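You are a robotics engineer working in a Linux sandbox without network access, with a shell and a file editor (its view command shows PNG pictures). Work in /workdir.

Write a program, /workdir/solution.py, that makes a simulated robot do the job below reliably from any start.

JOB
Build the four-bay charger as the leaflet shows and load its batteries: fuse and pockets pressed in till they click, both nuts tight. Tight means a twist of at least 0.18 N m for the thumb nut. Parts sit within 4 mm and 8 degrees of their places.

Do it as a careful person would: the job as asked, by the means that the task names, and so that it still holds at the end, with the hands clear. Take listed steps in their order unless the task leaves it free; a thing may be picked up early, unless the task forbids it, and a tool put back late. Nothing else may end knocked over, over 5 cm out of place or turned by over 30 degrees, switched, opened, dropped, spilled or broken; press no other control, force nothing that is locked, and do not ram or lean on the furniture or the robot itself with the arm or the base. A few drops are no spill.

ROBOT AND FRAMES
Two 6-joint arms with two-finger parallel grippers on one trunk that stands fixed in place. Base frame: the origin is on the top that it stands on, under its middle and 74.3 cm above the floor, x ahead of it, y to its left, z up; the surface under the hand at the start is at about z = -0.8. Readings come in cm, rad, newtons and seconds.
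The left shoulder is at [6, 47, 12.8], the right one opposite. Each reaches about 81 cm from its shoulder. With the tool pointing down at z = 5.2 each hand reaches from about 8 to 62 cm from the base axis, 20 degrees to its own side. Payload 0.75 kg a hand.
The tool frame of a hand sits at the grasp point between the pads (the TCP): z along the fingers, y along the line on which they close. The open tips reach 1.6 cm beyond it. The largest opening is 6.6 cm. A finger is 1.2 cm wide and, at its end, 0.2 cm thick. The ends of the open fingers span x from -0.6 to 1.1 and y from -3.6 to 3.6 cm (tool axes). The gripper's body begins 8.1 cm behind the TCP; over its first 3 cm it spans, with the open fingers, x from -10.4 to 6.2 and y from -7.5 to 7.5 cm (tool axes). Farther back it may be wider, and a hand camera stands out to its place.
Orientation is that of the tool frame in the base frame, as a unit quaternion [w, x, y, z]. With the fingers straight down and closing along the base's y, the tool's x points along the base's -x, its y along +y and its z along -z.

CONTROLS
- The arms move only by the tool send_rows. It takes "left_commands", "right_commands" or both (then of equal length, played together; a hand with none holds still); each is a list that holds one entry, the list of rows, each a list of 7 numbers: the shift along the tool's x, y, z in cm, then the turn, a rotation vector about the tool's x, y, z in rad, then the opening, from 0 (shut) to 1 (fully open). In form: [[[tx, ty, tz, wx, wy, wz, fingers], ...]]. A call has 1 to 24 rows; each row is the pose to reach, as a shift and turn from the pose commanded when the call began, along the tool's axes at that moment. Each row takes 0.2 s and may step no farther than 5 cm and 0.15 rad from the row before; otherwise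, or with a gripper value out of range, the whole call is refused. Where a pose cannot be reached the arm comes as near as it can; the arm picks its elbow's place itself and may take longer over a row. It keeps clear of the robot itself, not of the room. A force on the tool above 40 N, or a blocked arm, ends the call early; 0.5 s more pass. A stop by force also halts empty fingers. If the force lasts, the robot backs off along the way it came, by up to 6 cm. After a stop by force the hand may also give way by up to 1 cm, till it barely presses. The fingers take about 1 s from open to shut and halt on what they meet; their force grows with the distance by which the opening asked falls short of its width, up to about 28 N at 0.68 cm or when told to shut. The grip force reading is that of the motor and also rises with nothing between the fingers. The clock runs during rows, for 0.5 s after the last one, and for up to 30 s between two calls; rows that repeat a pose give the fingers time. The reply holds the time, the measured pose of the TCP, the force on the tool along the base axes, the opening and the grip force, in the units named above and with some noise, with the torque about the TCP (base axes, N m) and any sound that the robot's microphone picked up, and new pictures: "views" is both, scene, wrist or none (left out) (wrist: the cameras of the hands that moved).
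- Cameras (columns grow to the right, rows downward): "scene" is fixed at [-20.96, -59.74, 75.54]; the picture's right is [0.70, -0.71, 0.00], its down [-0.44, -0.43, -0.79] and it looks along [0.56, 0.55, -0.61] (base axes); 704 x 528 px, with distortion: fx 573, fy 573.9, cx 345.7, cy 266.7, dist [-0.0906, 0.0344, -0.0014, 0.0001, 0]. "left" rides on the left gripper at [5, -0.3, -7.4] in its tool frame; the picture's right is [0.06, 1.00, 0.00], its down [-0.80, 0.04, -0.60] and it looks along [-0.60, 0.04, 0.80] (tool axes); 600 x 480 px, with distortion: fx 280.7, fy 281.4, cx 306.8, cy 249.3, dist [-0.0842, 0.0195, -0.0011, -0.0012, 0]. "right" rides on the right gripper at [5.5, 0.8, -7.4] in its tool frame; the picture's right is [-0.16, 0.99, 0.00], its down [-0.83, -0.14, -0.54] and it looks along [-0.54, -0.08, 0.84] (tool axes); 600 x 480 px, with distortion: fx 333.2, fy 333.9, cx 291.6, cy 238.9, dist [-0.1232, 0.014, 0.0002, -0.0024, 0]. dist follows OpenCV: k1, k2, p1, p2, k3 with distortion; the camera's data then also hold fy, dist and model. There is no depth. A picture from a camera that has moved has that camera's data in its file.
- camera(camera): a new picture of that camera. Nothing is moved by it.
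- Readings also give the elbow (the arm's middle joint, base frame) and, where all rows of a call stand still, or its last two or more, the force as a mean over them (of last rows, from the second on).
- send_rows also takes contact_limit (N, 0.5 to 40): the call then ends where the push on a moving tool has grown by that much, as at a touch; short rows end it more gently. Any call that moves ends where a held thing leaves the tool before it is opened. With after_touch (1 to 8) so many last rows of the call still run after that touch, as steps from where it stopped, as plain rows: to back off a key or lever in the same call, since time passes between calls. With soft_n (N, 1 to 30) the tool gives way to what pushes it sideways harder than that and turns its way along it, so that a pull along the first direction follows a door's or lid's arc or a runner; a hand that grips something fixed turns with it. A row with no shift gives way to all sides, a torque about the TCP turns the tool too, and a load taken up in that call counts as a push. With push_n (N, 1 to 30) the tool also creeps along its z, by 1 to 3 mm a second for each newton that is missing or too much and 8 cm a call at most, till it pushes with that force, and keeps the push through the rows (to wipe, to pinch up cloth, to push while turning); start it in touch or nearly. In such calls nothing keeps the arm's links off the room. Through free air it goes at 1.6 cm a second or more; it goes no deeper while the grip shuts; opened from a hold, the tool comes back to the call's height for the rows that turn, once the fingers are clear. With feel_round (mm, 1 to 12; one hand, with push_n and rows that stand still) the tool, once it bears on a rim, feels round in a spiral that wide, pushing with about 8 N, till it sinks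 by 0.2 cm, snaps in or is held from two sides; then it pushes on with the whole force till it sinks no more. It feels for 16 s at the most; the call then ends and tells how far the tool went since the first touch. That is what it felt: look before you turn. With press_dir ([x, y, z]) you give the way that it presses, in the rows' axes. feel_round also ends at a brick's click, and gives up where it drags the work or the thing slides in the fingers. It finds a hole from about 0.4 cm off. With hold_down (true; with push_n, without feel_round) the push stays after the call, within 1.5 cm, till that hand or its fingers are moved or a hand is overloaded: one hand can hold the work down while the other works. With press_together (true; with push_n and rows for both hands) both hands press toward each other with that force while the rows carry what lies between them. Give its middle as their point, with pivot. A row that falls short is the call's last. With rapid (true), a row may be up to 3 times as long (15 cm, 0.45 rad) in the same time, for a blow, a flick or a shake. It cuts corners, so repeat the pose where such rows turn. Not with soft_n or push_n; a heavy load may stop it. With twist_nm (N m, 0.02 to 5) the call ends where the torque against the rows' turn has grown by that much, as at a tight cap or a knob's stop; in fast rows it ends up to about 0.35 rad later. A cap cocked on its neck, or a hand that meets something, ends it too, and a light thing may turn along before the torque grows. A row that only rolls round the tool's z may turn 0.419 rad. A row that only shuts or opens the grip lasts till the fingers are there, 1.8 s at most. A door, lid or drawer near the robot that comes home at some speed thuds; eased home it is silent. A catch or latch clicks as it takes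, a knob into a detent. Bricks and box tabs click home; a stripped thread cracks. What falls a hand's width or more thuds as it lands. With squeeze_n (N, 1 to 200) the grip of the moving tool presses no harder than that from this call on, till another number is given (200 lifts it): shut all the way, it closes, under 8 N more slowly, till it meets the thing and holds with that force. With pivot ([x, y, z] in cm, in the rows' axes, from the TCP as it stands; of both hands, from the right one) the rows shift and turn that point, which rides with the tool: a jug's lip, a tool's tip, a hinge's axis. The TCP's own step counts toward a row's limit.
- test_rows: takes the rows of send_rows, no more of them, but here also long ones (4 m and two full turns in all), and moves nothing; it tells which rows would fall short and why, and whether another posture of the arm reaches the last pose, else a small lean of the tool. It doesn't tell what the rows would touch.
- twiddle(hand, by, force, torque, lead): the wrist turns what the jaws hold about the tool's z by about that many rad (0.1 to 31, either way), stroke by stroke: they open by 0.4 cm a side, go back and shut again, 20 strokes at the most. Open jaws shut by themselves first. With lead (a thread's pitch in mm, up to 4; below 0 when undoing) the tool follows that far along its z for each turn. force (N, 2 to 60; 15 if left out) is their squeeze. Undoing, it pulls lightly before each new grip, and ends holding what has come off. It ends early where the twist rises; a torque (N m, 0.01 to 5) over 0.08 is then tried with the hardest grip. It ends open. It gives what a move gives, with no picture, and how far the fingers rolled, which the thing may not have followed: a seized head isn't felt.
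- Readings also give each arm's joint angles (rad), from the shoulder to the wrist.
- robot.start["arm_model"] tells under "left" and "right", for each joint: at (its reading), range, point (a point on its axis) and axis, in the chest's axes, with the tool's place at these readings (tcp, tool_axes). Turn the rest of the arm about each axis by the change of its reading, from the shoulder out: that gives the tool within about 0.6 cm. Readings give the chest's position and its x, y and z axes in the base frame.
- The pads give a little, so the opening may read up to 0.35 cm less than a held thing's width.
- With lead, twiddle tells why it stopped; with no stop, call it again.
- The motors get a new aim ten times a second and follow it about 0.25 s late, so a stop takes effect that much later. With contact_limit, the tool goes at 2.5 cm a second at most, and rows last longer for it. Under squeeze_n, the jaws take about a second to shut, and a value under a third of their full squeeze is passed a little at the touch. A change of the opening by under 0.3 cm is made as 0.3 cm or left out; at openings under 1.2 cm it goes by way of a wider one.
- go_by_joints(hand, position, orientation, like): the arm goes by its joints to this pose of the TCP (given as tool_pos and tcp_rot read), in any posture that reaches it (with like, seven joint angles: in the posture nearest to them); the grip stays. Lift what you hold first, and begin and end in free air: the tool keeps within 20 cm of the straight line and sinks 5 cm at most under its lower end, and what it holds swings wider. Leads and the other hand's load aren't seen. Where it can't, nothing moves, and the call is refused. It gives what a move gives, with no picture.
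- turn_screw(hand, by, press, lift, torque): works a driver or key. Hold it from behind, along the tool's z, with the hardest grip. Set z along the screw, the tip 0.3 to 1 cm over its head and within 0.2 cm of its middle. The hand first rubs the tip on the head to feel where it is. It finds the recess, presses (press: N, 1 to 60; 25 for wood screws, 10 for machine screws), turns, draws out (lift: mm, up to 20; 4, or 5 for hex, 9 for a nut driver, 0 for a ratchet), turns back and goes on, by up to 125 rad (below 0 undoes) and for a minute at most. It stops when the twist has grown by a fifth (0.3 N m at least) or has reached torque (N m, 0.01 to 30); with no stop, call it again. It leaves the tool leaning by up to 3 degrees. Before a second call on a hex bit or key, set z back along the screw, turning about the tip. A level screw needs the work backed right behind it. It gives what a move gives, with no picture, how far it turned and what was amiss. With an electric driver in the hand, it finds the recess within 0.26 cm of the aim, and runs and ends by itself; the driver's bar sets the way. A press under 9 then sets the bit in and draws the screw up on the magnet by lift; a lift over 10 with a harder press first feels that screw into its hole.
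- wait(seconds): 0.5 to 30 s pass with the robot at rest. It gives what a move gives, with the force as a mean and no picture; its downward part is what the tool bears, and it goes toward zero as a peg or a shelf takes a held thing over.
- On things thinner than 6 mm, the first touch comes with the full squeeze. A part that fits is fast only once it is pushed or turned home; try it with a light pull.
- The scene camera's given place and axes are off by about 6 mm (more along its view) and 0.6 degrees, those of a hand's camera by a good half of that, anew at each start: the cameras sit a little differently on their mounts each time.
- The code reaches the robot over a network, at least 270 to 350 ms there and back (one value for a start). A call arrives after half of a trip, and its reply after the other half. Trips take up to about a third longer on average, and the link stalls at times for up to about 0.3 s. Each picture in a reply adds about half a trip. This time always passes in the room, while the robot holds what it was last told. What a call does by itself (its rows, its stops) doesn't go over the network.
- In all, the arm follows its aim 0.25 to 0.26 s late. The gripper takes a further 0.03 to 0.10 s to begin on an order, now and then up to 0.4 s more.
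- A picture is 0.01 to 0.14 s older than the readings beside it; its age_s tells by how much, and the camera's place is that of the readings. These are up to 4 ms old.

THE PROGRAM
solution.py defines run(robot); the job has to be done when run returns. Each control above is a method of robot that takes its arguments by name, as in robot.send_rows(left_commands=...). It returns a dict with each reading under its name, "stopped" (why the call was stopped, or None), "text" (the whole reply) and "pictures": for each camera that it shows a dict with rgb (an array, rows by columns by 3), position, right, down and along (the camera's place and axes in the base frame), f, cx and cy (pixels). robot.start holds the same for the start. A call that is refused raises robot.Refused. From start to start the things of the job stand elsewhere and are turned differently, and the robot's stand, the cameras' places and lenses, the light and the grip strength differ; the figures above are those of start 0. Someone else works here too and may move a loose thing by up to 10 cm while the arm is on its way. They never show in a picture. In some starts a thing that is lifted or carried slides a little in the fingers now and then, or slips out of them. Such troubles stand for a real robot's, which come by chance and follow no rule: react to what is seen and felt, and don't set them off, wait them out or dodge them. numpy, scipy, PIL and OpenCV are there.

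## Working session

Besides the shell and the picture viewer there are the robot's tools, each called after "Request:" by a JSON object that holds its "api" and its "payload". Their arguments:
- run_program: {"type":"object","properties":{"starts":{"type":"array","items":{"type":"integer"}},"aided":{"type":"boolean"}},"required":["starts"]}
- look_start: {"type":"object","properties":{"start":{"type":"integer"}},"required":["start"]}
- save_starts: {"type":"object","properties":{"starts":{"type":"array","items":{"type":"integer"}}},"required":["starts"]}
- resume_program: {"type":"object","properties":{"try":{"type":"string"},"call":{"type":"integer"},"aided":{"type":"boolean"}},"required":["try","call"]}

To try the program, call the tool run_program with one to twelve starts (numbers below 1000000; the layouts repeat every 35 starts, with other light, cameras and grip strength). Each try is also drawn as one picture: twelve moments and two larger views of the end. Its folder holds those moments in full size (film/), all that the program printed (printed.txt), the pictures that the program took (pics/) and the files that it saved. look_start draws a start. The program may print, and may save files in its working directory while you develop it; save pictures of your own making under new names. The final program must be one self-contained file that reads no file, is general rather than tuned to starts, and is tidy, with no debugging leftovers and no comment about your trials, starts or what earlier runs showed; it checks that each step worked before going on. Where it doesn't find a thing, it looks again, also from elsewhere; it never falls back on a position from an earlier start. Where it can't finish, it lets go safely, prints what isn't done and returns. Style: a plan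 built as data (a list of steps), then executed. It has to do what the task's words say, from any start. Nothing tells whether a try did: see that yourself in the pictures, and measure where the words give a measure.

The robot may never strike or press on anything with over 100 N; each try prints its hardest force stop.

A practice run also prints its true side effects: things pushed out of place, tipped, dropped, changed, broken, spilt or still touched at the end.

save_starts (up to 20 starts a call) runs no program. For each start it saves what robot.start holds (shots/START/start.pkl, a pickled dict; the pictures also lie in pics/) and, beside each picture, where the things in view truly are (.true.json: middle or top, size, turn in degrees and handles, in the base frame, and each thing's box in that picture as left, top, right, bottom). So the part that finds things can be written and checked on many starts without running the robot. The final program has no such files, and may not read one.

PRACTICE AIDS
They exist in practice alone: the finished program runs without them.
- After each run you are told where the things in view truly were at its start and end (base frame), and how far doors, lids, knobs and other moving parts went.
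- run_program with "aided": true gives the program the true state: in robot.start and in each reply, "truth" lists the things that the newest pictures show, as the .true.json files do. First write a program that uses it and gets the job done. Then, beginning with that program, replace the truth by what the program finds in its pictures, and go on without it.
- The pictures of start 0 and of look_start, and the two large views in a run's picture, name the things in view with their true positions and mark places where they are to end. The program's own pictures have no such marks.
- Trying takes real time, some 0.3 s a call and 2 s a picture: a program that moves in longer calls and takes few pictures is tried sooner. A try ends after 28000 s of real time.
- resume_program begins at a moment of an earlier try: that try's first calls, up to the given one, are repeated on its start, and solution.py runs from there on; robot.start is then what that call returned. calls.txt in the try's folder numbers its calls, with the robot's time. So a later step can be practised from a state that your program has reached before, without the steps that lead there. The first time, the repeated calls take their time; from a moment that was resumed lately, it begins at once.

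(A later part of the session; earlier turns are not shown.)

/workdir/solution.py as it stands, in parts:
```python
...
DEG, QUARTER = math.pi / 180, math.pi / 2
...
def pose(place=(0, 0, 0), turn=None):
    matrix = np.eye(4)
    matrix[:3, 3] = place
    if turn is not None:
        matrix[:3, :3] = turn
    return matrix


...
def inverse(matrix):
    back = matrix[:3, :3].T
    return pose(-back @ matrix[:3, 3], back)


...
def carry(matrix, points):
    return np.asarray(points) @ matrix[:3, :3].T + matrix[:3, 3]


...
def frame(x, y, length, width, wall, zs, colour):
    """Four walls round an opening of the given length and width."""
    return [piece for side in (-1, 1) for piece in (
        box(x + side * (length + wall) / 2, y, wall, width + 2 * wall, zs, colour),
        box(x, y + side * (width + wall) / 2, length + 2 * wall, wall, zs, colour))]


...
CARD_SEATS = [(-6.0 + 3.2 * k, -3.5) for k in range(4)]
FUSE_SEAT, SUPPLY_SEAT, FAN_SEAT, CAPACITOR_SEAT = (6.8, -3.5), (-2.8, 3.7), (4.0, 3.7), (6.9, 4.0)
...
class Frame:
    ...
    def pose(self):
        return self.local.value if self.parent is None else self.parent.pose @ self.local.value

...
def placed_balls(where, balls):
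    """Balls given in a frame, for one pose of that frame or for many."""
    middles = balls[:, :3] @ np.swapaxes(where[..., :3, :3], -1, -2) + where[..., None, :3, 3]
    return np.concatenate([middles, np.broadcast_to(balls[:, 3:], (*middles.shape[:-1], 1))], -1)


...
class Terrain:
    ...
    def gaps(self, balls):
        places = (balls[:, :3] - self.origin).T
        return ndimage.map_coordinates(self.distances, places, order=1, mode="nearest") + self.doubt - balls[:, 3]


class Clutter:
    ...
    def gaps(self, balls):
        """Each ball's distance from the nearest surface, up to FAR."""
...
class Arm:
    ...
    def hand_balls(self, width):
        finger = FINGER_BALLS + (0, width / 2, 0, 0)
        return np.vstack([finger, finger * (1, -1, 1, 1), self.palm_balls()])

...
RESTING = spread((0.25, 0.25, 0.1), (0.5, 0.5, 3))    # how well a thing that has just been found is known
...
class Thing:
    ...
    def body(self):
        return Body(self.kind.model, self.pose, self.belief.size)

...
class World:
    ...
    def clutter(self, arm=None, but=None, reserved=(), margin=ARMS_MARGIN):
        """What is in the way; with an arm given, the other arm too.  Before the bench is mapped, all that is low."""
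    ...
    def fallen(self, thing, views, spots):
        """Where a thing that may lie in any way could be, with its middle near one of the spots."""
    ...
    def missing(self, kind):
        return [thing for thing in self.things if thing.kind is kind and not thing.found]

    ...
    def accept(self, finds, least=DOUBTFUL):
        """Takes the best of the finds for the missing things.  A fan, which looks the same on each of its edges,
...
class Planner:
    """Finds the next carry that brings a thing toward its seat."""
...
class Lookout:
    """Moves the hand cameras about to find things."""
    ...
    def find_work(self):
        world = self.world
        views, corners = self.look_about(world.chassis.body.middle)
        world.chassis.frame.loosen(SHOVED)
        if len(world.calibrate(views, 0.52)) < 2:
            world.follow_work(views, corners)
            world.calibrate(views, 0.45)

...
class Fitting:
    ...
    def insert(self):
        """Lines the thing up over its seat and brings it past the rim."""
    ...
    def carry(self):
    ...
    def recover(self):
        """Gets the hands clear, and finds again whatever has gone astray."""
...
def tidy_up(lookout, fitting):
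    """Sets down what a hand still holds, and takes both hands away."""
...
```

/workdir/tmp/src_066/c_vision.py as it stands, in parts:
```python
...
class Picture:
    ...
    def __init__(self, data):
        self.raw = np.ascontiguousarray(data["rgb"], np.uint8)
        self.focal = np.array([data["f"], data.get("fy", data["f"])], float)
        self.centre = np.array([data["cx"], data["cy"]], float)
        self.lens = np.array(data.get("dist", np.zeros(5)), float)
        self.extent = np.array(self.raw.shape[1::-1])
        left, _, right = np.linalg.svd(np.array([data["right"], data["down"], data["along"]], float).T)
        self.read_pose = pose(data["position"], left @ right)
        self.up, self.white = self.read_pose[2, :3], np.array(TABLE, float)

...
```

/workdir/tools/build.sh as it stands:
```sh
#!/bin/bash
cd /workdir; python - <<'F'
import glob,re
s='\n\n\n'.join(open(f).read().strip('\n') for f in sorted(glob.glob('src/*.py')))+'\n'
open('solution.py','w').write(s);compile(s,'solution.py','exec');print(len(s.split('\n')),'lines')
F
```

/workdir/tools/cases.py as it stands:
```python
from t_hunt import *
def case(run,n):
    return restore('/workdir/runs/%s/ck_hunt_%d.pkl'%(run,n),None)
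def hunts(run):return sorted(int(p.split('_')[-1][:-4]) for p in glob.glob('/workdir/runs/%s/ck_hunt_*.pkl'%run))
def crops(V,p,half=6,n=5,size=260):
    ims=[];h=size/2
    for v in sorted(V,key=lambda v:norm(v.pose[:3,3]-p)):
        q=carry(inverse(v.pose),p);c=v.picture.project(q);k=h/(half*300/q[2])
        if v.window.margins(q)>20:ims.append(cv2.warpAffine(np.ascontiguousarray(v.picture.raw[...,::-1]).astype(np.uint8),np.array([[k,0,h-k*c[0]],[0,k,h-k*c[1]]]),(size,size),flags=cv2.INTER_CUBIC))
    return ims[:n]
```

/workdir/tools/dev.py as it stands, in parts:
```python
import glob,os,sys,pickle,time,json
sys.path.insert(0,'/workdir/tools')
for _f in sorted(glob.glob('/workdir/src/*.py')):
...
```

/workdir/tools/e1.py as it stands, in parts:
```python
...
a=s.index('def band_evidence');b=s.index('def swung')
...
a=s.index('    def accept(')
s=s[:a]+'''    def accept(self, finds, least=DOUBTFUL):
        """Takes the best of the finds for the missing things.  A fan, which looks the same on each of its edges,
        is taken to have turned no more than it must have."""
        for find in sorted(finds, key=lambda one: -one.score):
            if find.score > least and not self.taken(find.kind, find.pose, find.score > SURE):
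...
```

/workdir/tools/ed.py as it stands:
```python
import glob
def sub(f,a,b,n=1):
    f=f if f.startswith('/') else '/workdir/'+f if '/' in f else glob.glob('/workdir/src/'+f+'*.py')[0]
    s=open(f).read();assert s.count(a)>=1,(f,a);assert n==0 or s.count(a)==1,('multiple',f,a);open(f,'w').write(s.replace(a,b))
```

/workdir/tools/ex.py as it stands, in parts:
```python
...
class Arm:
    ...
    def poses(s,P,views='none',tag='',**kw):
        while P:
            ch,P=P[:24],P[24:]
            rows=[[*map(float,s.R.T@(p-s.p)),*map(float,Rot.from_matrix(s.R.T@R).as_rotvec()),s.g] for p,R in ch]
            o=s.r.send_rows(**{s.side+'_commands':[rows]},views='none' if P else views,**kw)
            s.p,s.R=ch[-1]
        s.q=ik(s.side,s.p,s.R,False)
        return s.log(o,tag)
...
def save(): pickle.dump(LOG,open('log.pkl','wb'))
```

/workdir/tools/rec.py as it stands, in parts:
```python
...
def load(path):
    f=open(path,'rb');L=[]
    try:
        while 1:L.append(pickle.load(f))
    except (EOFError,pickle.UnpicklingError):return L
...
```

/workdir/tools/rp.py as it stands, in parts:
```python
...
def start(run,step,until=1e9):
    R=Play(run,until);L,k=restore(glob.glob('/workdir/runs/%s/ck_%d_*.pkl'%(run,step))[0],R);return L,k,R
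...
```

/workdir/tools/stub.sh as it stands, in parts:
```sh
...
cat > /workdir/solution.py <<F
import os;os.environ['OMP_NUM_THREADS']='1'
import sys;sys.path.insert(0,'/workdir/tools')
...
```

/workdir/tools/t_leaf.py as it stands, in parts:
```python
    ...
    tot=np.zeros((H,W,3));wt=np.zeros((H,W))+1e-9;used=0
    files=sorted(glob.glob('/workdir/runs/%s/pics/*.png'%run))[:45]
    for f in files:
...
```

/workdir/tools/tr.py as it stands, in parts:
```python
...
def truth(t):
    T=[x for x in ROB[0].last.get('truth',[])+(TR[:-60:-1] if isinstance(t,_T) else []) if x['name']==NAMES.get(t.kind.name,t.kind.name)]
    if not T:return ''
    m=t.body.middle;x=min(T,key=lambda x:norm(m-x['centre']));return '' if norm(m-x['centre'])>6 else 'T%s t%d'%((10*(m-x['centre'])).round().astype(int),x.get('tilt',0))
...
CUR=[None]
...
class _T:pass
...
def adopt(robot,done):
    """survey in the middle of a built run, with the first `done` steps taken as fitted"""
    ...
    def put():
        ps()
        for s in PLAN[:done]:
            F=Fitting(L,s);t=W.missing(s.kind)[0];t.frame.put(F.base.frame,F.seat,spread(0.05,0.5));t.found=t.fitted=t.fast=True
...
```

```bash
cd /workdir; python3 - <<'F'
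import glob,cv2,numpy as np
P=sorted(glob.glob('runs/066_start132/pics/*.png'),key=lambda p:int(p.split('/')[-1].split('_')[0]))
print([p.split('/')[-1] for p in P[-12:]])
ims=[cv2.resize(cv2.imread(p),(400,320)) for p in P[-8:-2]]
cv2.imwrite('tmp/a.png',np.vstack([np.hstack(ims[:3]),np.hstack(ims[3:])]))
F
cat > tools/resume_stub.py <<'F'
import os;os.environ['OMP_NUM_THREADS']='1'
import sys;sys.path.insert(0,'/workdir/tools')
import tr
from tr import *
def run(robot):
    done={376:2,830:3,581:5,836:5}[min((376,830,581,836),key=lambda t:abs(t-robot.start['time']))]
    find=Lookout.find;Lookout.find=lambda *a:None
    R,L=tr.adopt(robot,done);Lookout.find=find;W=L.world;F=tr.CUR[0]
    for t in W.missing(F.step.kind)[:1]:
        t.frame.put(W.belief.table,F.seat,RESTING);F.thing=t;F.setbacks=F.misses=1;F.recover()
    F.TRIES=14
    try:F.run();print('DONE')
    except Trouble as e:print('GAVE UP',e)
    tidy_up(L,F);L.find_work();save((L,done+1),R,str(done+1))
    print([(t.kind.name,tr.truth(t)) for t in W.things if t.fitted])
F
cp tools/resume_stub.py solution.py
```

```text
['1202_left.png', '1203_right.png', '1208_right.png', '1214_right.png', '1217_right.png', '1222_left.png', '1224_left.png', '1225_right.png', '1229_left.png', '1230_right.png', '1235_left.png', '1236_right.png']
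```

View /workdir/tmp/a.png

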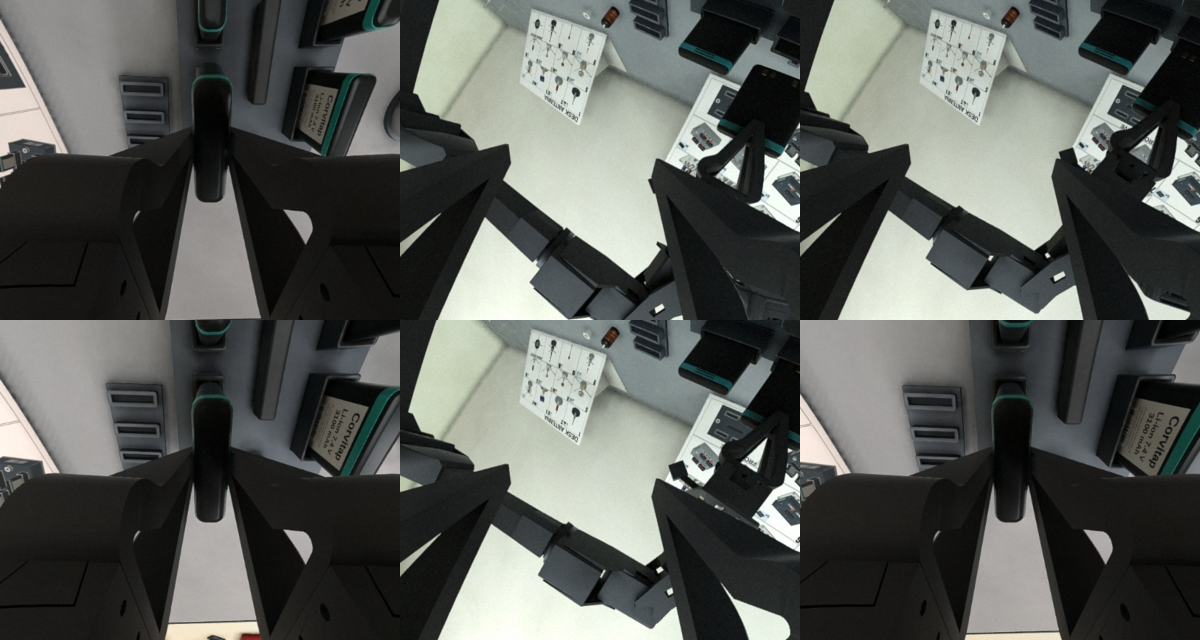

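```bash
cd /workdir; cat > tools/at.py <<'F'
"""python at.py RUN x y z first_number : crops of the program's pictures about a base point"""
import glob,cv2,json,sys,numpy as np
run=sys.argv[1];p=np.array(sys.argv[2:5],float);n0=int(sys.argv[5]);ims=[]
num=lambda f:int(f.split('/')[-1].split('_')[0])
for f in sorted(glob.glob('/workdir/runs/%s/pics/*.png'%run),key=num):
    if num(f)<n0:continue
    J=json.load(open(f[:-3]+'json'));d=p-J['position'];q=np.array([d@J[k] for k in('right','down','along')])
    c=q[:2]/q[2]*J['f']+(J['cx'],J['cy'])
    if q[2]>4 and 30<c[0]<570 and 20<c[1]<220:
        s=110/(5*J['f']/q[2]);im=cv2.warpAffine(cv2.imread(f),np.array([[s,0,110-s*c[0]],[0,s,110-s*c[1]]]),(220,220),flags=cv2.INTER_CUBIC)
        cv2.putText(im,str(num(f)),(3,14),0,.5,(0,0,255));ims.append(im)
print(len(ims));ims=[ims[int(k)] for k in np.linspace(0,len(ims)-1,8)]
cv2.imwrite('/workdir/tmp/a.png',np.vstack([np.hstack(ims[:4]),np.hstack(ims[4:])]))
F
python3 tools/at.py 066_start132 22.2 -20.2 6.6 900
```

```text
21
```

View /workdir/tmp/a.png

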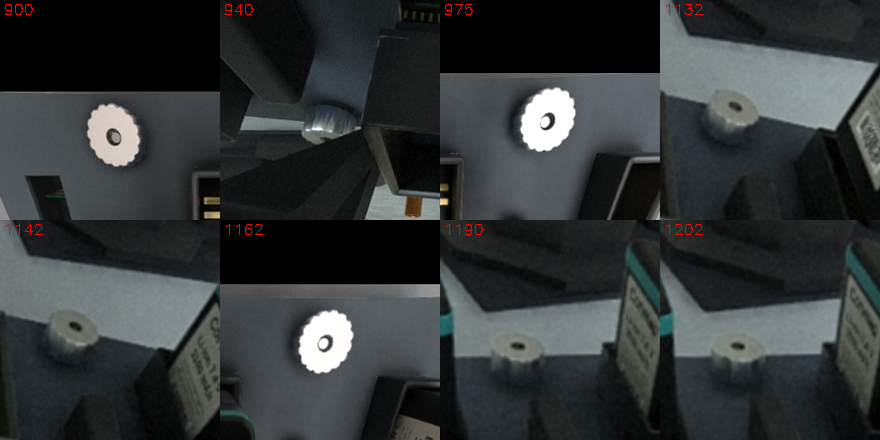

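Request:
{"api": "resume_program", "payload": {"try": "064_start104", "call": 284, "aided": true}}

```text
start 104: the program ran to its end; ended at 1661 s after 432 calls; force stops 0; side effects: none; picture: runs/067_start104/film.png
truly, at the start (base frame, cm): charger chassis middle [28.7, -3.8, 3.4], turned -92.0 degrees; power supply middle [11.3, -16.6, 1.2], turned 172.0 degrees; circuit card middle [43.2, 10.4, 2.2], turned 94.0 degrees; circuit card middle [43.5, 6.6, 2.2], turned 94.0 degrees; circuit card middle [44.3, 1.4, 2.2], turned 92.0 degrees; circuit card middle [44.0, -1.1, 2.2], turned 94.0 degrees; cooling fan middle [50.5, -30.0, 1.6], turned 167.0 degrees; capacitor middle [17.0, -5.9, 1.3], turned -80.0 degrees; charger cover middle [43.0, 27.5, 3.5], turned -170.0 degrees; training pack middle [29.4, -37.5, 4.0], turned 103.0 degrees; training pack middle [34.1, -36.2, 4.0], turned 105.0 degrees; training pack middle [38.9, -35.0, 4.0], turned 105.0 degrees; training pack middle [43.6, -33.7, 4.0], turned 105.0 degrees; fuse middle [33.1, -24.4, -0.1], turned 86.0 degrees; thumb nut middle [35.9, -19.5, 0.3], turned 79.0 degrees; thumb nut middle [12.2, -24.7, 0.3], turned -91.0 degrees
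truly, at the end (base frame, cm): charger chassis middle [28.7, -3.8, 3.4], turned -92.0 degrees; power supply middle [32.7, -0.8, 2.1], turned 88.0 degrees; circuit card middle [25.0, -0.7, 2.4], turned 88.0 degrees; circuit card middle [24.9, -4.1, 2.4], turned 88.0 degrees; circuit card middle [25.2, 2.8, 2.4], turned 88.0 degrees; circuit card middle [24.8, -7.5, 2.4], turned 88.0 degrees; cooling fan middle [50.5, -30.0, 1.6], turned 167.0 degrees; capacitor middle [32.8, -11.2, 2.1], turned -109.0 degrees; charger cover middle [43.0, 27.5, 3.5], turned -170.0 degrees; training pack middle [29.4, -37.5, 4.0], turned 103.0 degrees; training pack middle [34.1, -36.2, 4.0], turned 105.0 degrees; training pack middle [38.9, -35.0, 4.0], turned 105.0 degrees; training pack middle [43.6, -33.7, 4.0], turned 105.0 degrees; fuse middle [33.1, -24.4, -0.1], turned 86.0 degrees; thumb nut middle [35.9, -19.5, 0.3], turned 79.0 degrees; thumb nut middle [12.2, -24.7, 0.3], turned -91.0 degrees
201 The capacitor: no grip brings it to its seat.
205 The capacitor: it is not where it was.
324 The capacitor: no grip brings it to its seat.
366 The capacitor: it is not where it was.
DONE
[('chassis', 'T[-4  1 -6] t0'), ('card', 'T[-4 -1  3] t0'), ('card', 'T[-3  1  3] t0'), ('card', 'T[-3  1  3] t0'), ('card', 'T[-3  1  3] t0'), ('power supply', 'T[-4 -1  3] t0'), ('capacitor', 'T[-5  1  3] t0'), ('stud', ''), ('stud', '')]
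```

```bash
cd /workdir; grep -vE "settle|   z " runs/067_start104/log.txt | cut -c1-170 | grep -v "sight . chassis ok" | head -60
```

```text
  94   search 
  94   search 
  94   search 0.32 [ 24. -56.   2.] [ 0. -0.  1.]  | 0.20 [ 26. -60.   1.] [ 0. -0.  1.] 
 201   search 0.54 [29. -6.  2.] [-0.9 -0.2 -0.3] T[-5  1  1] t107 | 0.53 [29. -6.  2.] [ 1.  -0.1 -0.3] T[-5  1  2] t107
 201 !! The capacitor: no grip brings it to its seat.
 201 CARRY capacitor right via [ 19. -21.] from [31. -6.] tilt 18 7 w2.19 cost 14.3
 205    sight r capacitor FAIL 0.36 n96 s1.0 [0. 0. 0. 0. 0. 0.] T[-5  1  1] t107
 205 !! The capacitor: it is not where it was.
 222   work seen in 7 T[-4  1 -8] t0
 324   search 0.48 [29. -6.  2.] [ 1.  -0.2 -0.2] T[-5  1  2] t107 | 0.47 [29. -6.  2.] [ 0.9  0.1 -0.3] T[-5  1  1] t107
 324 !! The capacitor: no grip brings it to its seat.
 325 CARRY capacitor right via [ 21. -25.] from [31. -6.] tilt 16 33 w2.19 cost 15.4
 329    sight r capacitor ok 0.31 n160 s1.3 [-0.3  0.1  0.6  0.2  2.1  0.6] T[-5  1  0] t107
 333   grasp [-0.7 -1.2 -0.7 -5.  -0.   0. ] w1.98
 335    sight r capacitor ok 0.57 n194 s0.4 [-0.9 -0.8  0.5 -0.7  1.8  0.9] T[-4  2  0] t107
 339    sight r capacitor ok 0.84 n195 s0.3 [-0.1 -0.1 -0.1 -0.4  0.3 -0.4] T[-4 -1  1] t89
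 343    dip 0.18 [ 0.1  0.   0.4  0.  -0.5 -0.1] F[ 0  0 10] w1.98
 343   release [ 0.1  0.   0.4  0.  -0.5 -0.1] F[ 0  0 10] w1.98
 346 CARRY capacitor right via [ 21. -28.] from [ 21. -25.] tilt 0 0 w2.12 cost 8.9
 348    sight r capacitor ok 0.51 n176 s0.7 [-0.9  0.1 -1.3  0.2 -1.1 -0. ] T[-4  0  1] t90
 352   grasp [ 1.4  0.  -0.1  0.   0.3 -0. ] w1.98
 354    sight r capacitor ok 0.72 n223 s0.7 [-0.2 -1.   0.8 -2.5  0.4 -0. ] T[-3  0  1] t90
 357    sight r capacitor ok 0.75 n223 s0.1 [-0.   0.1  0.   0.1  0.   0. ] T[-5  2  0] t88
 361    dip 0.15 [ 0.4  0.1  0.3  0.1  0.  -0.1] F[1 0 7] w1.98
 361   release [ 0.4  0.1  0.3  0.1  0.  -0.1] F[1 0 7] w1.98
 364 CARRY capacitor right final from [ 21. -28.] tilt 45 45 w2.12 cost 5.6
 366    sight r capacitor ok 0.57 n162 s2.9 [-7.9  4.4 -2.2  0.  -0.1  0. ] T[-5  0  1] t90
 366 !! The capacitor: it is not where it was.
 382   search 0.81 [ 22. -26.   1.] [-1. -0. -0.] T[-4  1  0] t90 | 0.81 [ 22. -26.   1.] [-1.  0. -0.] T[-4  1  0] t90
 382 CARRY capacitor right final from [ 22. -28.] tilt 40 53 w2.12 cost 5.9
 384    sight r capacitor ok 0.65 n119 s1.0 [ 0.8 -1.  -0.6 -0.2 -0.  -0. ] T[-5  0  0] t90
 388   grasp [-0.4 -0.  -0.8  0.  -0.1 -0. ] w1.98
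 390    sight r capacitor ok 0.79 n133 s0.9 [-0.3 -1.3  0.3 -3.1  1.3  0. ] T[-4  0  1] t90
 394    sight r capacitor ok 0.59 n235 s0.5 [ 0.1  0.2  0.2 -1.   0.7  0.1] T[-4  1  3] t2
 397    sight l capacitor ok 0.63 n152 s2.0 [ 1.9  3.  -0.6  4.  -2.5 -0.1] T[-3  0  3] t2
 400    sight l capacitor ok 0.60 n127 s1.3 [ 0.1  0.1 -0.5 -0.7  0.3 -0. ] T[-3  0  2] t2
 400    sight r capacitor ok 0.57 n197 s1.0 [-0.3 -0.5  0.6  0.2 -0.2 -0. ] T[-3  1  3] t2
 401    dip 1.40 [ 0.5  0.   5.7 -0.6  0.  -0.4] F[-1  0  2] w1.98
 403    sight l capacitor ok 0.45 n87 s0.8 [-0.1 -0.1 -0.6 -1.   0.6  0. ] T[-3  1  2] t2
 403    sight r capacitor ok 0.60 n158 s2.7 [-1.2 -1.9  0.5 -2.   1.2  0. ] T[-4  1  2] t2
 403   insert [-0.6 -2.1  4.8 -3.7  1.9 -0.4] F[-1  0  2] w1.98
 404   lower [-0.8 -0.8  0.4  0.1  0.1  0.2] F[ 6  5 -2] w1.98
 404   release [-0.8 -0.8  0.4  0.1  0.1  0.2] F[ 6  5 -2] w1.98
 409    sight l capacitor ok 0.53 n105 s1.1 [ 0.3  0.4  0.  -0.  -0.1 -0.2] T[-5  1  4] t0
 409    sight r capacitor ok 0.71 n111 s1.2 [-0.4 -0.2 -0.3 -0.8  0.8 -0.2] T[-4  1  3] t0
 409   check [-0.9 -0.6 -0.  -0.7  0.8 -0.2] F[-6 -4  0] w4.17
 429   work seen in 7 T[-4  1 -6] t0
```

Request:
{"api": "resume_program", "payload": {"try": "064_start142", "call": 376, "aided": true}}

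```text
start 142: the program ran to its end; ended at 1412 s after 224 calls; force stops 0; side effects: none; picture: runs/068_start142/film.png
truly, at the start (base frame, cm): charger chassis middle [31.0, -2.5, 3.3], turned -85.0 degrees; power supply middle [28.4, 21.5, 1.4], turned 16.0 degrees; circuit card middle [46.3, 6.1, 2.3], turned 110.0 degrees; circuit card middle [47.4, 2.9, 2.3], turned 110.0 degrees; circuit card middle [48.6, -0.3, 2.3], turned 110.0 degrees; circuit card middle [49.8, -3.5, 2.3], turned 110.0 degrees; cooling fan middle [48.2, -23.1, 1.7], turned -13.0 degrees; capacitor middle [55.3, -30.3, 1.5], turned 131.0 degrees; charger cover middle [44.5, 20.0, 3.5], turned -88.0 degrees; training pack middle [23.0, -38.0, 3.9], turned 52.0 degrees; training pack middle [26.4, -40.7, 3.9], turned 52.0 degrees; training pack middle [29.8, -43.4, 3.9], turned 52.0 degrees; training pack middle [33.2, -46.1, 3.9], turned 52.0 degrees; fuse middle [32.5, -18.0, 0.2], turned -31.0 degrees; thumb nut middle [19.8, -7.8, 0.6], turned -159.0 degrees; thumb nut middle [41.1, -47.4, 0.6], turned 138.0 degrees
truly, at the end (base frame, cm): charger chassis middle [31.0, -2.5, 3.3], turned -85.0 degrees; power supply middle [28.4, 21.5, 1.4], turned 16.0 degrees; circuit card middle [27.2, 2.8, 2.5], turned 95.0 degrees; circuit card middle [28.1, -6.2, 2.5], turned 95.0 degrees; circuit card middle [27.7, -3.2, 2.5], turned 95.0 degrees; circuit card middle [27.5, -0.2, 2.5], turned 95.0 degrees; cooling fan middle [48.2, -23.1, 1.7], turned -13.0 degrees; capacitor middle [55.3, -30.3, 1.5], turned 131.0 degrees; charger cover middle [44.5, 20.0, 3.5], turned -88.0 degrees; training pack middle [23.0, -38.0, 3.9], turned 52.0 degrees; training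 pack middle [26.4, -40.7, 3.9], turned 52.0 degrees; training pack middle [29.8, -43.4, 3.9], turned 52.0 degrees; training pack middle [33.2, -46.1, 3.9], turned 52.0 degrees; fuse middle [32.5, -18.0, 0.2], turned -31.0 degrees; thumb nut middle [19.8, -7.8, 0.6], turned -159.0 degrees; thumb nut middle [41.1, -47.4, 0.6], turned 138.0 degrees
109 The card: no grip brings it to its seat.
DONE
[('chassis', 'T[-2 -2 -9] t0'), ('card', 'T[-1 -1 -2] t0'), ('card', 'T[-2 -1 -2] t0'), ('card', 'T[-1 -1 -2] t0'), ('card', 'T[-2 -1 -2] t0'), ('stud', ''), ('stud', '')]
```

Request:
{"api": "resume_program", "payload": {"try": "064_start102", "call": 178, "aided": true}}

```text
start 102: the program ran to its end; ended at 1102 s after 290 calls; force stops 0; side effects: none; picture: runs/069_start102/film.png
truly, at the start (base frame, cm): charger chassis middle [19.8, -10.8, 3.5], turned 5.0 degrees; power supply middle [33.8, 8.5, 1.5], turned -123.0 degrees; circuit card middle [44.0, 0.9, 2.4], turned -97.0 degrees; circuit card middle [43.1, -1.3, 2.4], turned 80.0 degrees; circuit card middle [43.0, -6.1, 2.4], turned 82.0 degrees; circuit card middle [42.5, -9.6, 2.4], turned 82.0 degrees; cooling fan middle [11.8, -29.9, 1.8], turned -177.0 degrees; capacitor middle [51.0, -42.3, 1.5], turned -148.0 degrees; charger cover middle [47.9, 30.8, 3.6], turned 7.0 degrees; training pack middle [29.8, -34.5, 4.1], turned 93.0 degrees; training pack middle [34.3, -34.3, 4.1], turned 93.0 degrees; training pack middle [38.9, -34.1, 4.1], turned -85.0 degrees; training pack middle [43.4, -33.8, 4.1], turned -86.0 degrees; fuse middle [34.3, -12.4, 0.3], turned -50.0 degrees; thumb nut middle [34.8, -17.2, 0.6], turned 66.0 degrees; thumb nut middle [25.4, -22.8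, 0.6], turned 110.0 degrees
truly, at the end (base frame, cm): charger chassis middle [19.8, -10.7, 3.5], turned 6.0 degrees; power supply middle [33.8, 8.5, 1.5], turned -123.0 degrees; circuit card middle [44.0, 0.8, 2.4], turned -97.0 degrees; circuit card middle [14.2, -14.7, 2.6], turned -174.0 degrees; circuit card middle [20.5, -14.1, 2.6], turned -174.0 degrees; circuit card middle [17.4, -14.5, 2.6], turned 6.0 degrees; cooling fan middle [11.8, -29.9, 1.8], turned -177.0 degrees; capacitor middle [51.0, -42.3, 1.5], turned -148.0 degrees; charger cover middle [47.9, 30.8, 3.6], turned 7.0 degrees; training pack middle [29.8, -34.5, 4.1], turned 93.0 degrees; training pack middle [34.3, -34.3, 4.1], turned 93.0 degrees; training pack middle [38.9, -34.1, 4.1], turned -85.0 degrees; training pack middle [43.4, -33.8, 4.1], turned -86.0 degrees; fuse middle [34.3, -12.4, 0.3], turned -50.0 degrees; thumb nut middle [34.8, -17.2, 0.6], turned 66.0 degrees; thumb nut middle [25.4, -22.8, 0.6], turned 110.0 degrees
DONE
[('chassis', 'T[-7  0 -9] t0'), ('card', 'T[-7  1  0] t0'), ('card', 'T[-7  2  0] t0'), ('card', 'T[-7  1  0] t0'), ('stud', ''), ('stud', '')]
```

```bash
cd /workdir/tools; cp ../tmp/solution_066.py ../solution.py; cat > /tmp/t.py <<'F'
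from cases import *
W,t,V,spots,T=case('064_start144',453)
finds=W.fallen(t,V,spots);W.accept(finds,0.38);W.terrain.doubt=1.0
print([round(f.score,2) for f in finds],t.found,W.belief.size)
rel=inverse(W.chassis.pose)@t.pose
print('mid',carry(inverse(W.chassis.pose),t.body.middle)/W.belief.size,'axis',rel[:3,2].round(2))
print(CARD_SEATS,FAN_SEAT,SUPPLY_SEAT,CAPACITOR_SEAT,FUSE_SEAT)
ims=crops(V,t.body.middle,5,4,280);cv2.imwrite('/workdir/tmp/a.png',np.hstack(ims))
P=Planner(W,t,askew=True);G=P.grips;arm=P.arms[1]
at=t.pose@G.poses;tilt=np.arccos(-at[:,2,2])/DEG
for w in np.unique(G.widths):
    s=np.flatnonzero((G.widths==w)&(tilt<72))
    if not len(s):continue
    for extra in (0.9,0.5,0):
        hb=arm.hand_balls(w+extra);b=placed_balls(at[s],hb);g=P.clutter.gaps(b);k=g.min(1).argmax();j=g[k].argmin()
        print('w%.2f +%.1f best gap %.2f tilt %d skew %d'%(w,extra,g[k,j],tilt[s[k]],G.skews[s[k]]/DEG),'ball',hb[j].round(2),'at',(carry(inverse(W.chassis.pose),b[k,j,:3])/W.belief.size).round(1))
pickle.dump(t.pose,open('/tmp/p144.pkl','wb'))
F
OMP_NUM_THREADS=1 python3 - < /tmp/t.py; awk '$1>=376' ../runs/064_start144/log.txt | grep -E "!!|search|DRAG|push|CARRY|STEP" | cut -c1-150 | head -30
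```

```text
[0.52, 0.57, 0.59, 0.58, 0.51] True 0.9877554412024102
mid [ 2.3  -0.11  2.22] axis [ 0.31  0.92 -0.24]
[(-6.0, -3.5), (-2.8, -3.5), (0.40000000000000036, -3.5), (3.6000000000000014, -3.5)] (4.0, 3.7) (-2.8, 3.7) (6.9, 4.0) (6.8, -3.5)
w1.98 +0.9 best gap -0.16 tilt 26 skew 0 ball [ 1.34  2.54 -2.05  0.73] at [-0.1 -0.9  5.3]
w1.98 +0.5 best gap -0.14 tilt 15 skew 0 ball [-0.56  1.79 -0.05  0.38] at [1.6 2.1 3.7]
w1.98 +0.0 best gap 0.04 tilt 15 skew 0 ball [ 1.16 -1.78 -0.95  0.53] at [1.8 2.1 4.6]
w2.05 +0.9 best gap -0.06 tilt 20 skew 10 ball [-1.03 -2.57 -2.05  0.73] at [ 0.1 -1.1  5.6]
w2.05 +0.5 best gap -0.09 tilt 20 skew -10 ball [-0.56  1.82 -0.05  0.38] at [1.3 1.4 4.1]
w2.05 +0.0 best gap -0.00 tilt 14 skew -10 ball [-0.56  1.57 -0.05  0.38] at [1.7 2.  3.8]
w2.09 +0.9 best gap -0.03 tilt 21 skew -17 ball [ 1.34  2.59 -2.05  0.73] at [-0.6 -1.3  4.8]
w2.09 +0.5 best gap -0.00 tilt 25 skew 17 ball [-0.39  1.65  0.65  0.26] at [ 4.  -0.7  2. ]
w2.09 +0.0 best gap -0.02 tilt 25 skew -17 ball [ 1.01 -1.59 -0.05  0.38] at [ 4.1 -1.   2.7]
w3.46 +0.9 best gap -0.38 tilt 19 skew 0 ball [-0.18  2.29  1.55  0.1 ] at [3.4 1.8 1.4]
w3.46 +0.5 best gap -0.32 tilt 19 skew 0 ball [ 0.74 -2.09  1.55  0.1 ] at [3.3 1.6 1.4]
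w3.46 +0.0 best gap -0.15 tilt 14 skew 0 ball [-0.27  1.95  1.15  0.17] at [3.5 1.6 1.9]
w3.53 +0.9 best gap -0.15 tilt 14 skew -10 ball [-0.77 -3.01 -0.95  0.53] at [ 2.8 -3.4  4.5]
w3.53 +0.5 best gap -0.17 tilt 17 skew 10 ball [ 0.74 -2.12  1.55  0.1 ] at [3.5 1.7 1.8]
w3.53 +0.0 best gap -0.16 tilt 14 skew 10 ball [ 1.16  2.56 -0.95  0.53] at [ 2.8 -2.9  4.6]
w3.58 +0.9 best gap -0.38 tilt 17 skew -17 ball [ 1.16 -3.03 -0.95  0.53] at [ 0.9 -2.9  4.7]
w3.58 +0.5 best gap -0.36 tilt 21 skew 17 ball [ 1.34  3.14 -2.05  0.73] at [ 3. -4.  5.]
w3.58 +0.0 best gap -0.25 tilt 31 skew 17 ball [-0.27  2.01  1.15  0.17] at [3.5 1.5 1.5]
 379 !! The capacitor: it slipped in the fingers.
 453   search 0.59 [26.  3.  1.] [-0.5  0.9  0.2] T[1 4 0] t103 | 0.58 [26.  3.  1.] [ 1.  -0.1  0.2] T[1 4 0] t103
 453 !! The capacitor: no grip brings it to its seat.
 453 !! The capacitor: no grip brings it to its seat.
 471   search 0.51 [26.  3.  1.] [ 0.8  0.6 -0.2] T[ 0  3 -1] t103 | 0.51 [26.  3.  1.] [ 0.8  0.5 -0.2] T[0 2 0] t103
 471 !! The capacitor: no grip brings it to its seat.
 472 !! The capacitor: no grip brings it to its seat.
 472   DRAG
 567   search 0.49 [26.  3.  1.] [ 1.   0.  -0.2] T[-1  3  0] t103 | 0.48 [26.  3.  1.] [-0.5  0.9 -0.2] T[-1  3 -1] t103
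 567 !! The capacitor: no grip brings it to its seat.
 585   search 0.53 [26.  3.  1.] [-0.6  0.8 -0.2] T[0 3 0] t103 | 0.52 [26.  3.  1.] [-0.3  0.9 -0.2] T[0 3 0] t103
 585 !! The capacitor: no grip brings it to its seat.
 586 !! The capacitor: no grip brings it to its seat.
 586 !! The capacitor: no grip brings it to its seat.
 689   search 0.48 [26.  3.  1.] [-0.5  0.9  0.1] T[0 2 1] t103 | 0.47 [26.  3.  1.] [-1.   0.  -0.2] T[0 3 0] t103
 689 !! The capacitor: no grip brings it to its seat.
 774   search 
 774   search 
 774   search 
 774 !! REVIEWED [('capacitor', array([ 0.4,  0.3,  0.4, -0.1, -0.8,  9.4]))]
 774 !! The capacitor: no grip brings it to its seat.
 774 !! The capacitor: no grip brings it to its seat.
 774 !! The capacitor: no grip brings it to its seat.
 791   search 0.54 [26.  3.  1.] [-0.1  1.   0.3] T[ 0  3 -2] t103 | 0.51 [26.  3.  1.] [-0.9 -0.2  0.3] T[ 0  4 -2] t103
 791 !! The capacitor: no grip brings it to its seat.
 791 STEP 6
 791 CARRY fan right final from [ 41. -17.] tilt 1 0 w3.95 cost 3.6
 807 !! The fan: it slipped in the fingers.
 841   search 0.69 [24. 15. -0.] [-1. -0. -0.] T[-1  3 -1] t90 | 0.68 [24. 15. -0.] [-1. -0. -0.] T[-1  3 -1] t90
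 841 CARRY fan left via [13. 22.] from [25. 17.] tilt 2 0 w3.95 cost 16.6
```

View /workdir/tmp/a.png

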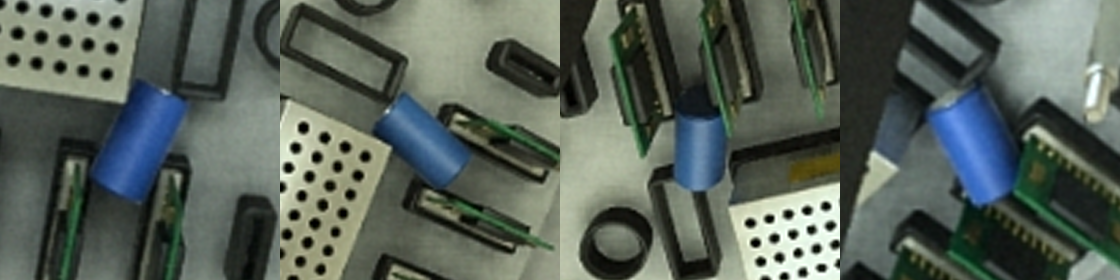

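```bash
cd /workdir/tools; python3 - <<'F'
from ed import sub
sub('k_','''        self.clutter = world.clutter(but=thing)
''','''        self.daring = (0.42 if askew else 0.25) * world.terrain.doubt    # cm by which the margins may shrink
        self.clutter = world.clutter(but=thing)
''')
sub('k_','''np.inf), 0.25 * self.world.terrain.doubt''','''np.inf), self.daring''')
F
cat > /tmp/t.py <<'F'
from cases import *
for n in (453,471,585,791):
    W,t,V,spots,T=case('064_start144',n)
    finds=W.fallen(t,V,spots);W.accept(finds,0.38)
    for d in (0.45,0.6,0.75,0.9,1.0):
        W.terrain.doubt=d;P=Planner(W,t,askew=True);ok=np.isfinite(P.taking)
        s=''
        if ok.any():
            a,g=np.unravel_index(P.taking.argmin(),ok.shape);G=P.grips
            s='best w%.2f skew %d gap %.2f'%(G.widths[g],G.skews[g]/DEG,P.clutter.gaps(placed_balls(t.pose@G.poses[g],P.arms[a].hand_balls(G.widths[g]+.7))).min())
        print(n,d,ok.sum(),s)
F
OMP_NUM_THREADS=1 python3 - < /tmp/t.py; grep -n "doubt" ../src/f_*.py; cp resume_stub.py ../solution.py
```

```text
453 0.45 0 
453 0.6 0 
453 0.75 25 best w2.05 skew 10 gap -0.11
453 0.9 65 best w1.98 skew 0 gap -0.17
453 1.0 119 best w1.98 skew 0 gap -0.17
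471 0.45 0 
471 0.6 1 best w2.05 skew -10 gap -0.06
471 0.75 6 best w2.05 skew -10 gap -0.06
471 0.9 29 best w2.05 skew -10 gap -0.11
471 1.0 60 best w1.98 skew 0 gap -0.24
585 0.45 0 
585 0.6 0 
585 0.75 5 best w2.05 skew -10 gap -0.06
585 0.9 40 best w1.98 skew 0 gap -0.14
585 1.0 88 best w1.98 skew 0 gap -0.14
791 0.45 0 
791 0.6 0 
791 0.75 12 best w2.05 skew 10 gap -0.15
791 0.9 20 best w2.05 skew 10 gap -0.15
791 1.0 39 best w1.98 skew 0 gap -0.23
49:    doubt = 0.0    # cm by which it is taken to have been mapped too large
64:        return ndimage.map_coordinates(self.distances, places, order=1, mode="nearest") + self.doubt - balls[:, 3]
```

Request:
{"api": "resume_program", "payload": {"try": "064_start144", "call": 380, "aided": true}}

```text
start 144: the program ran to its end; ended at 1861 s after 394 calls; force stops 0; side effects: none; picture: runs/070_start144/film.png
truly, at the start (base frame, cm): charger chassis middle [25.2, 0.7, 2.8], turned 84.0 degrees; power supply middle [3.2, 27.4, 0.8], turned -136.0 degrees; circuit card middle [43.8, 3.6, 1.7], turned 101.0 degrees; circuit card middle [44.5, 1.5, 1.7], turned 99.0 degrees; circuit card middle [45.2, -3.4, 1.7], turned 101.0 degrees; circuit card middle [45.9, -6.9, 1.7], turned 101.0 degrees; cooling fan middle [40.5, -16.9, 1.1], turned 58.0 degrees; capacitor middle [54.2, -20.8, 0.9], turned -153.0 degrees; charger cover middle [38.4, 27.1, 2.9], turned -116.0 degrees; training pack middle [26.3, -31.9, 3.4], turned -91.0 degrees; training pack middle [30.9, -31.8, 3.4], turned 91.0 degrees; training pack middle [35.4, -31.7, 3.4], turned 91.0 degrees; training pack middle [40.0, -31.6, 3.4], turned 91.0 degrees; fuse middle [26.1, -16.7, -0.4], turned -152.0 degrees; thumb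 nut middle [37.2, -10.3, -0.1], turned 106.0 degrees; thumb nut middle [20.1, -18.7, -0.1], turned 137.0 degrees
truly, at the end (base frame, cm): charger chassis middle [25.2, 0.7, 2.8], turned 84.0 degrees; power supply middle [21.3, -1.7, 1.6], turned -96.0 degrees; circuit card middle [28.8, 0.7, 1.9], turned 84.0 degrees; circuit card middle [29.1, 3.9, 1.9], turned 84.0 degrees; circuit card middle [28.3, -2.4, 1.9], turned 84.0 degrees; circuit card middle [27.9, -5.6, 1.9], turned -96.0 degrees; cooling fan middle [40.5, -16.9, 1.1], turned 58.0 degrees; capacitor middle [22.1, 8.0, 1.7], turned 14.0 degrees; charger cover middle [38.4, 27.1, 2.9], turned -116.0 degrees; training pack middle [26.3, -31.9, 3.4], turned -91.0 degrees; training pack middle [30.9, -31.8, 3.4], turned 91.0 degrees; training pack middle [35.4, -31.7, 3.4], turned 91.0 degrees; training pack middle [40.0, -31.6, 3.4], turned 91.0 degrees; fuse middle [26.1, -16.7, -0.4], turned -152.0 degrees; thumb nut middle [37.2, -10.3, -0.1], turned 106.0 degrees; thumb nut middle [20.1, -18.7, -0.1], turned 137.0 degrees
168 The capacitor: no grip brings it to its seat.
293 The capacitor: it is not where it was.
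DONE
[('chassis', 'T[ 0  1 -8] t0'), ('card', 'T[1 1 1] t0'), ('card', 'T[1 1 1] t0'), ('card', 'T[-1  1  1] t0'), ('card', 'T[-1  1  1] t0'), ('power supply', 'T[0 2 1] t0'), ('capacitor', 'T[0 0 0] t0'), ('stud', ''), ('stud', '')]
```

```bash
cd /workdir; grep -E "!!|search|DRAG|CARRY|grasp" runs/070_start144/log.txt | cut -c1-130 | head -14; tools/build.sh; awk 'length>120' solution.py | wc -l; grep -nE "open\(|pickle|truth|/workdir|DROP|imwrite|TODO" solution.py; python3 -c "import solution; print(len(solution.PLAN))"; (cd tools; python3 unused.py); diff tmp/solution_066.py solution.py; cp solution.py tmp/solution_071.py; rm -rf tmp/src_071; cp -r src tmp/src_071
```

```text
  97   search 
  97   search 
  97   search 0.27 [ 19. -47.   1.] [-0.  0.  1.]  | 0.22 [ 20. -50.   1.] [-0. -0.  1.] 
 168   search 0.51 [26.  3.  1.] [-1.   0.1 -0.2] T[ 0  3 -1] t103 | 0.50 [26.  3.  1.] [-1.   0.2  0.2] T[ 1  2 -1] t103
 168 !! The capacitor: no grip brings it to its seat.
 168 !! The capacitor: no grip brings it to its seat.
 185   search 0.43 [26.  3.  1.] [-0.1 -1.  -0.2] T[ 1  2 -2] t103 | 0.42 [26.  3.  1.] [ 1.  -0.  -0.2] T[ 0  2 -1] t103
 185 !! The capacitor: no grip brings it to its seat.
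 185 !! The capacitor: no grip brings it to its seat.
 185   DRAG
 289   search 0.52 [26.  3.  1.] [ 0.9  0.2 -0.2] T[-1  2 -1] t103 | 0.50 [26.  3.  1.] [ 0.9  0.2 -0.2] T[-1  2  0] t103
 289 CARRY capacitor left via [25. 44.] from [27.  2.] tilt 10 23 w2.05 cost 14.7
 293 !! The capacitor: it is not where it was.
 323   search 0.44 [26.  3.  1.] [ 0.9  0.4 -0.2] T[1 2 0] t103 | 0.07 [20. 15.  1.] [0. 0. 1.] 
3139 lines
0
19
def lower
def screw
2269a2270
>         self.daring = (0.42 if askew else 0.25) * world.terrain.doubt    # cm by which the margins may shrink
2299c2300
<         costs, daring = np.full((2, *tilts.shape), np.inf), 0.25 * self.world.terrain.doubt
---
>         costs, daring = np.full((2, *tilts.shape), np.inf), self.daring
```

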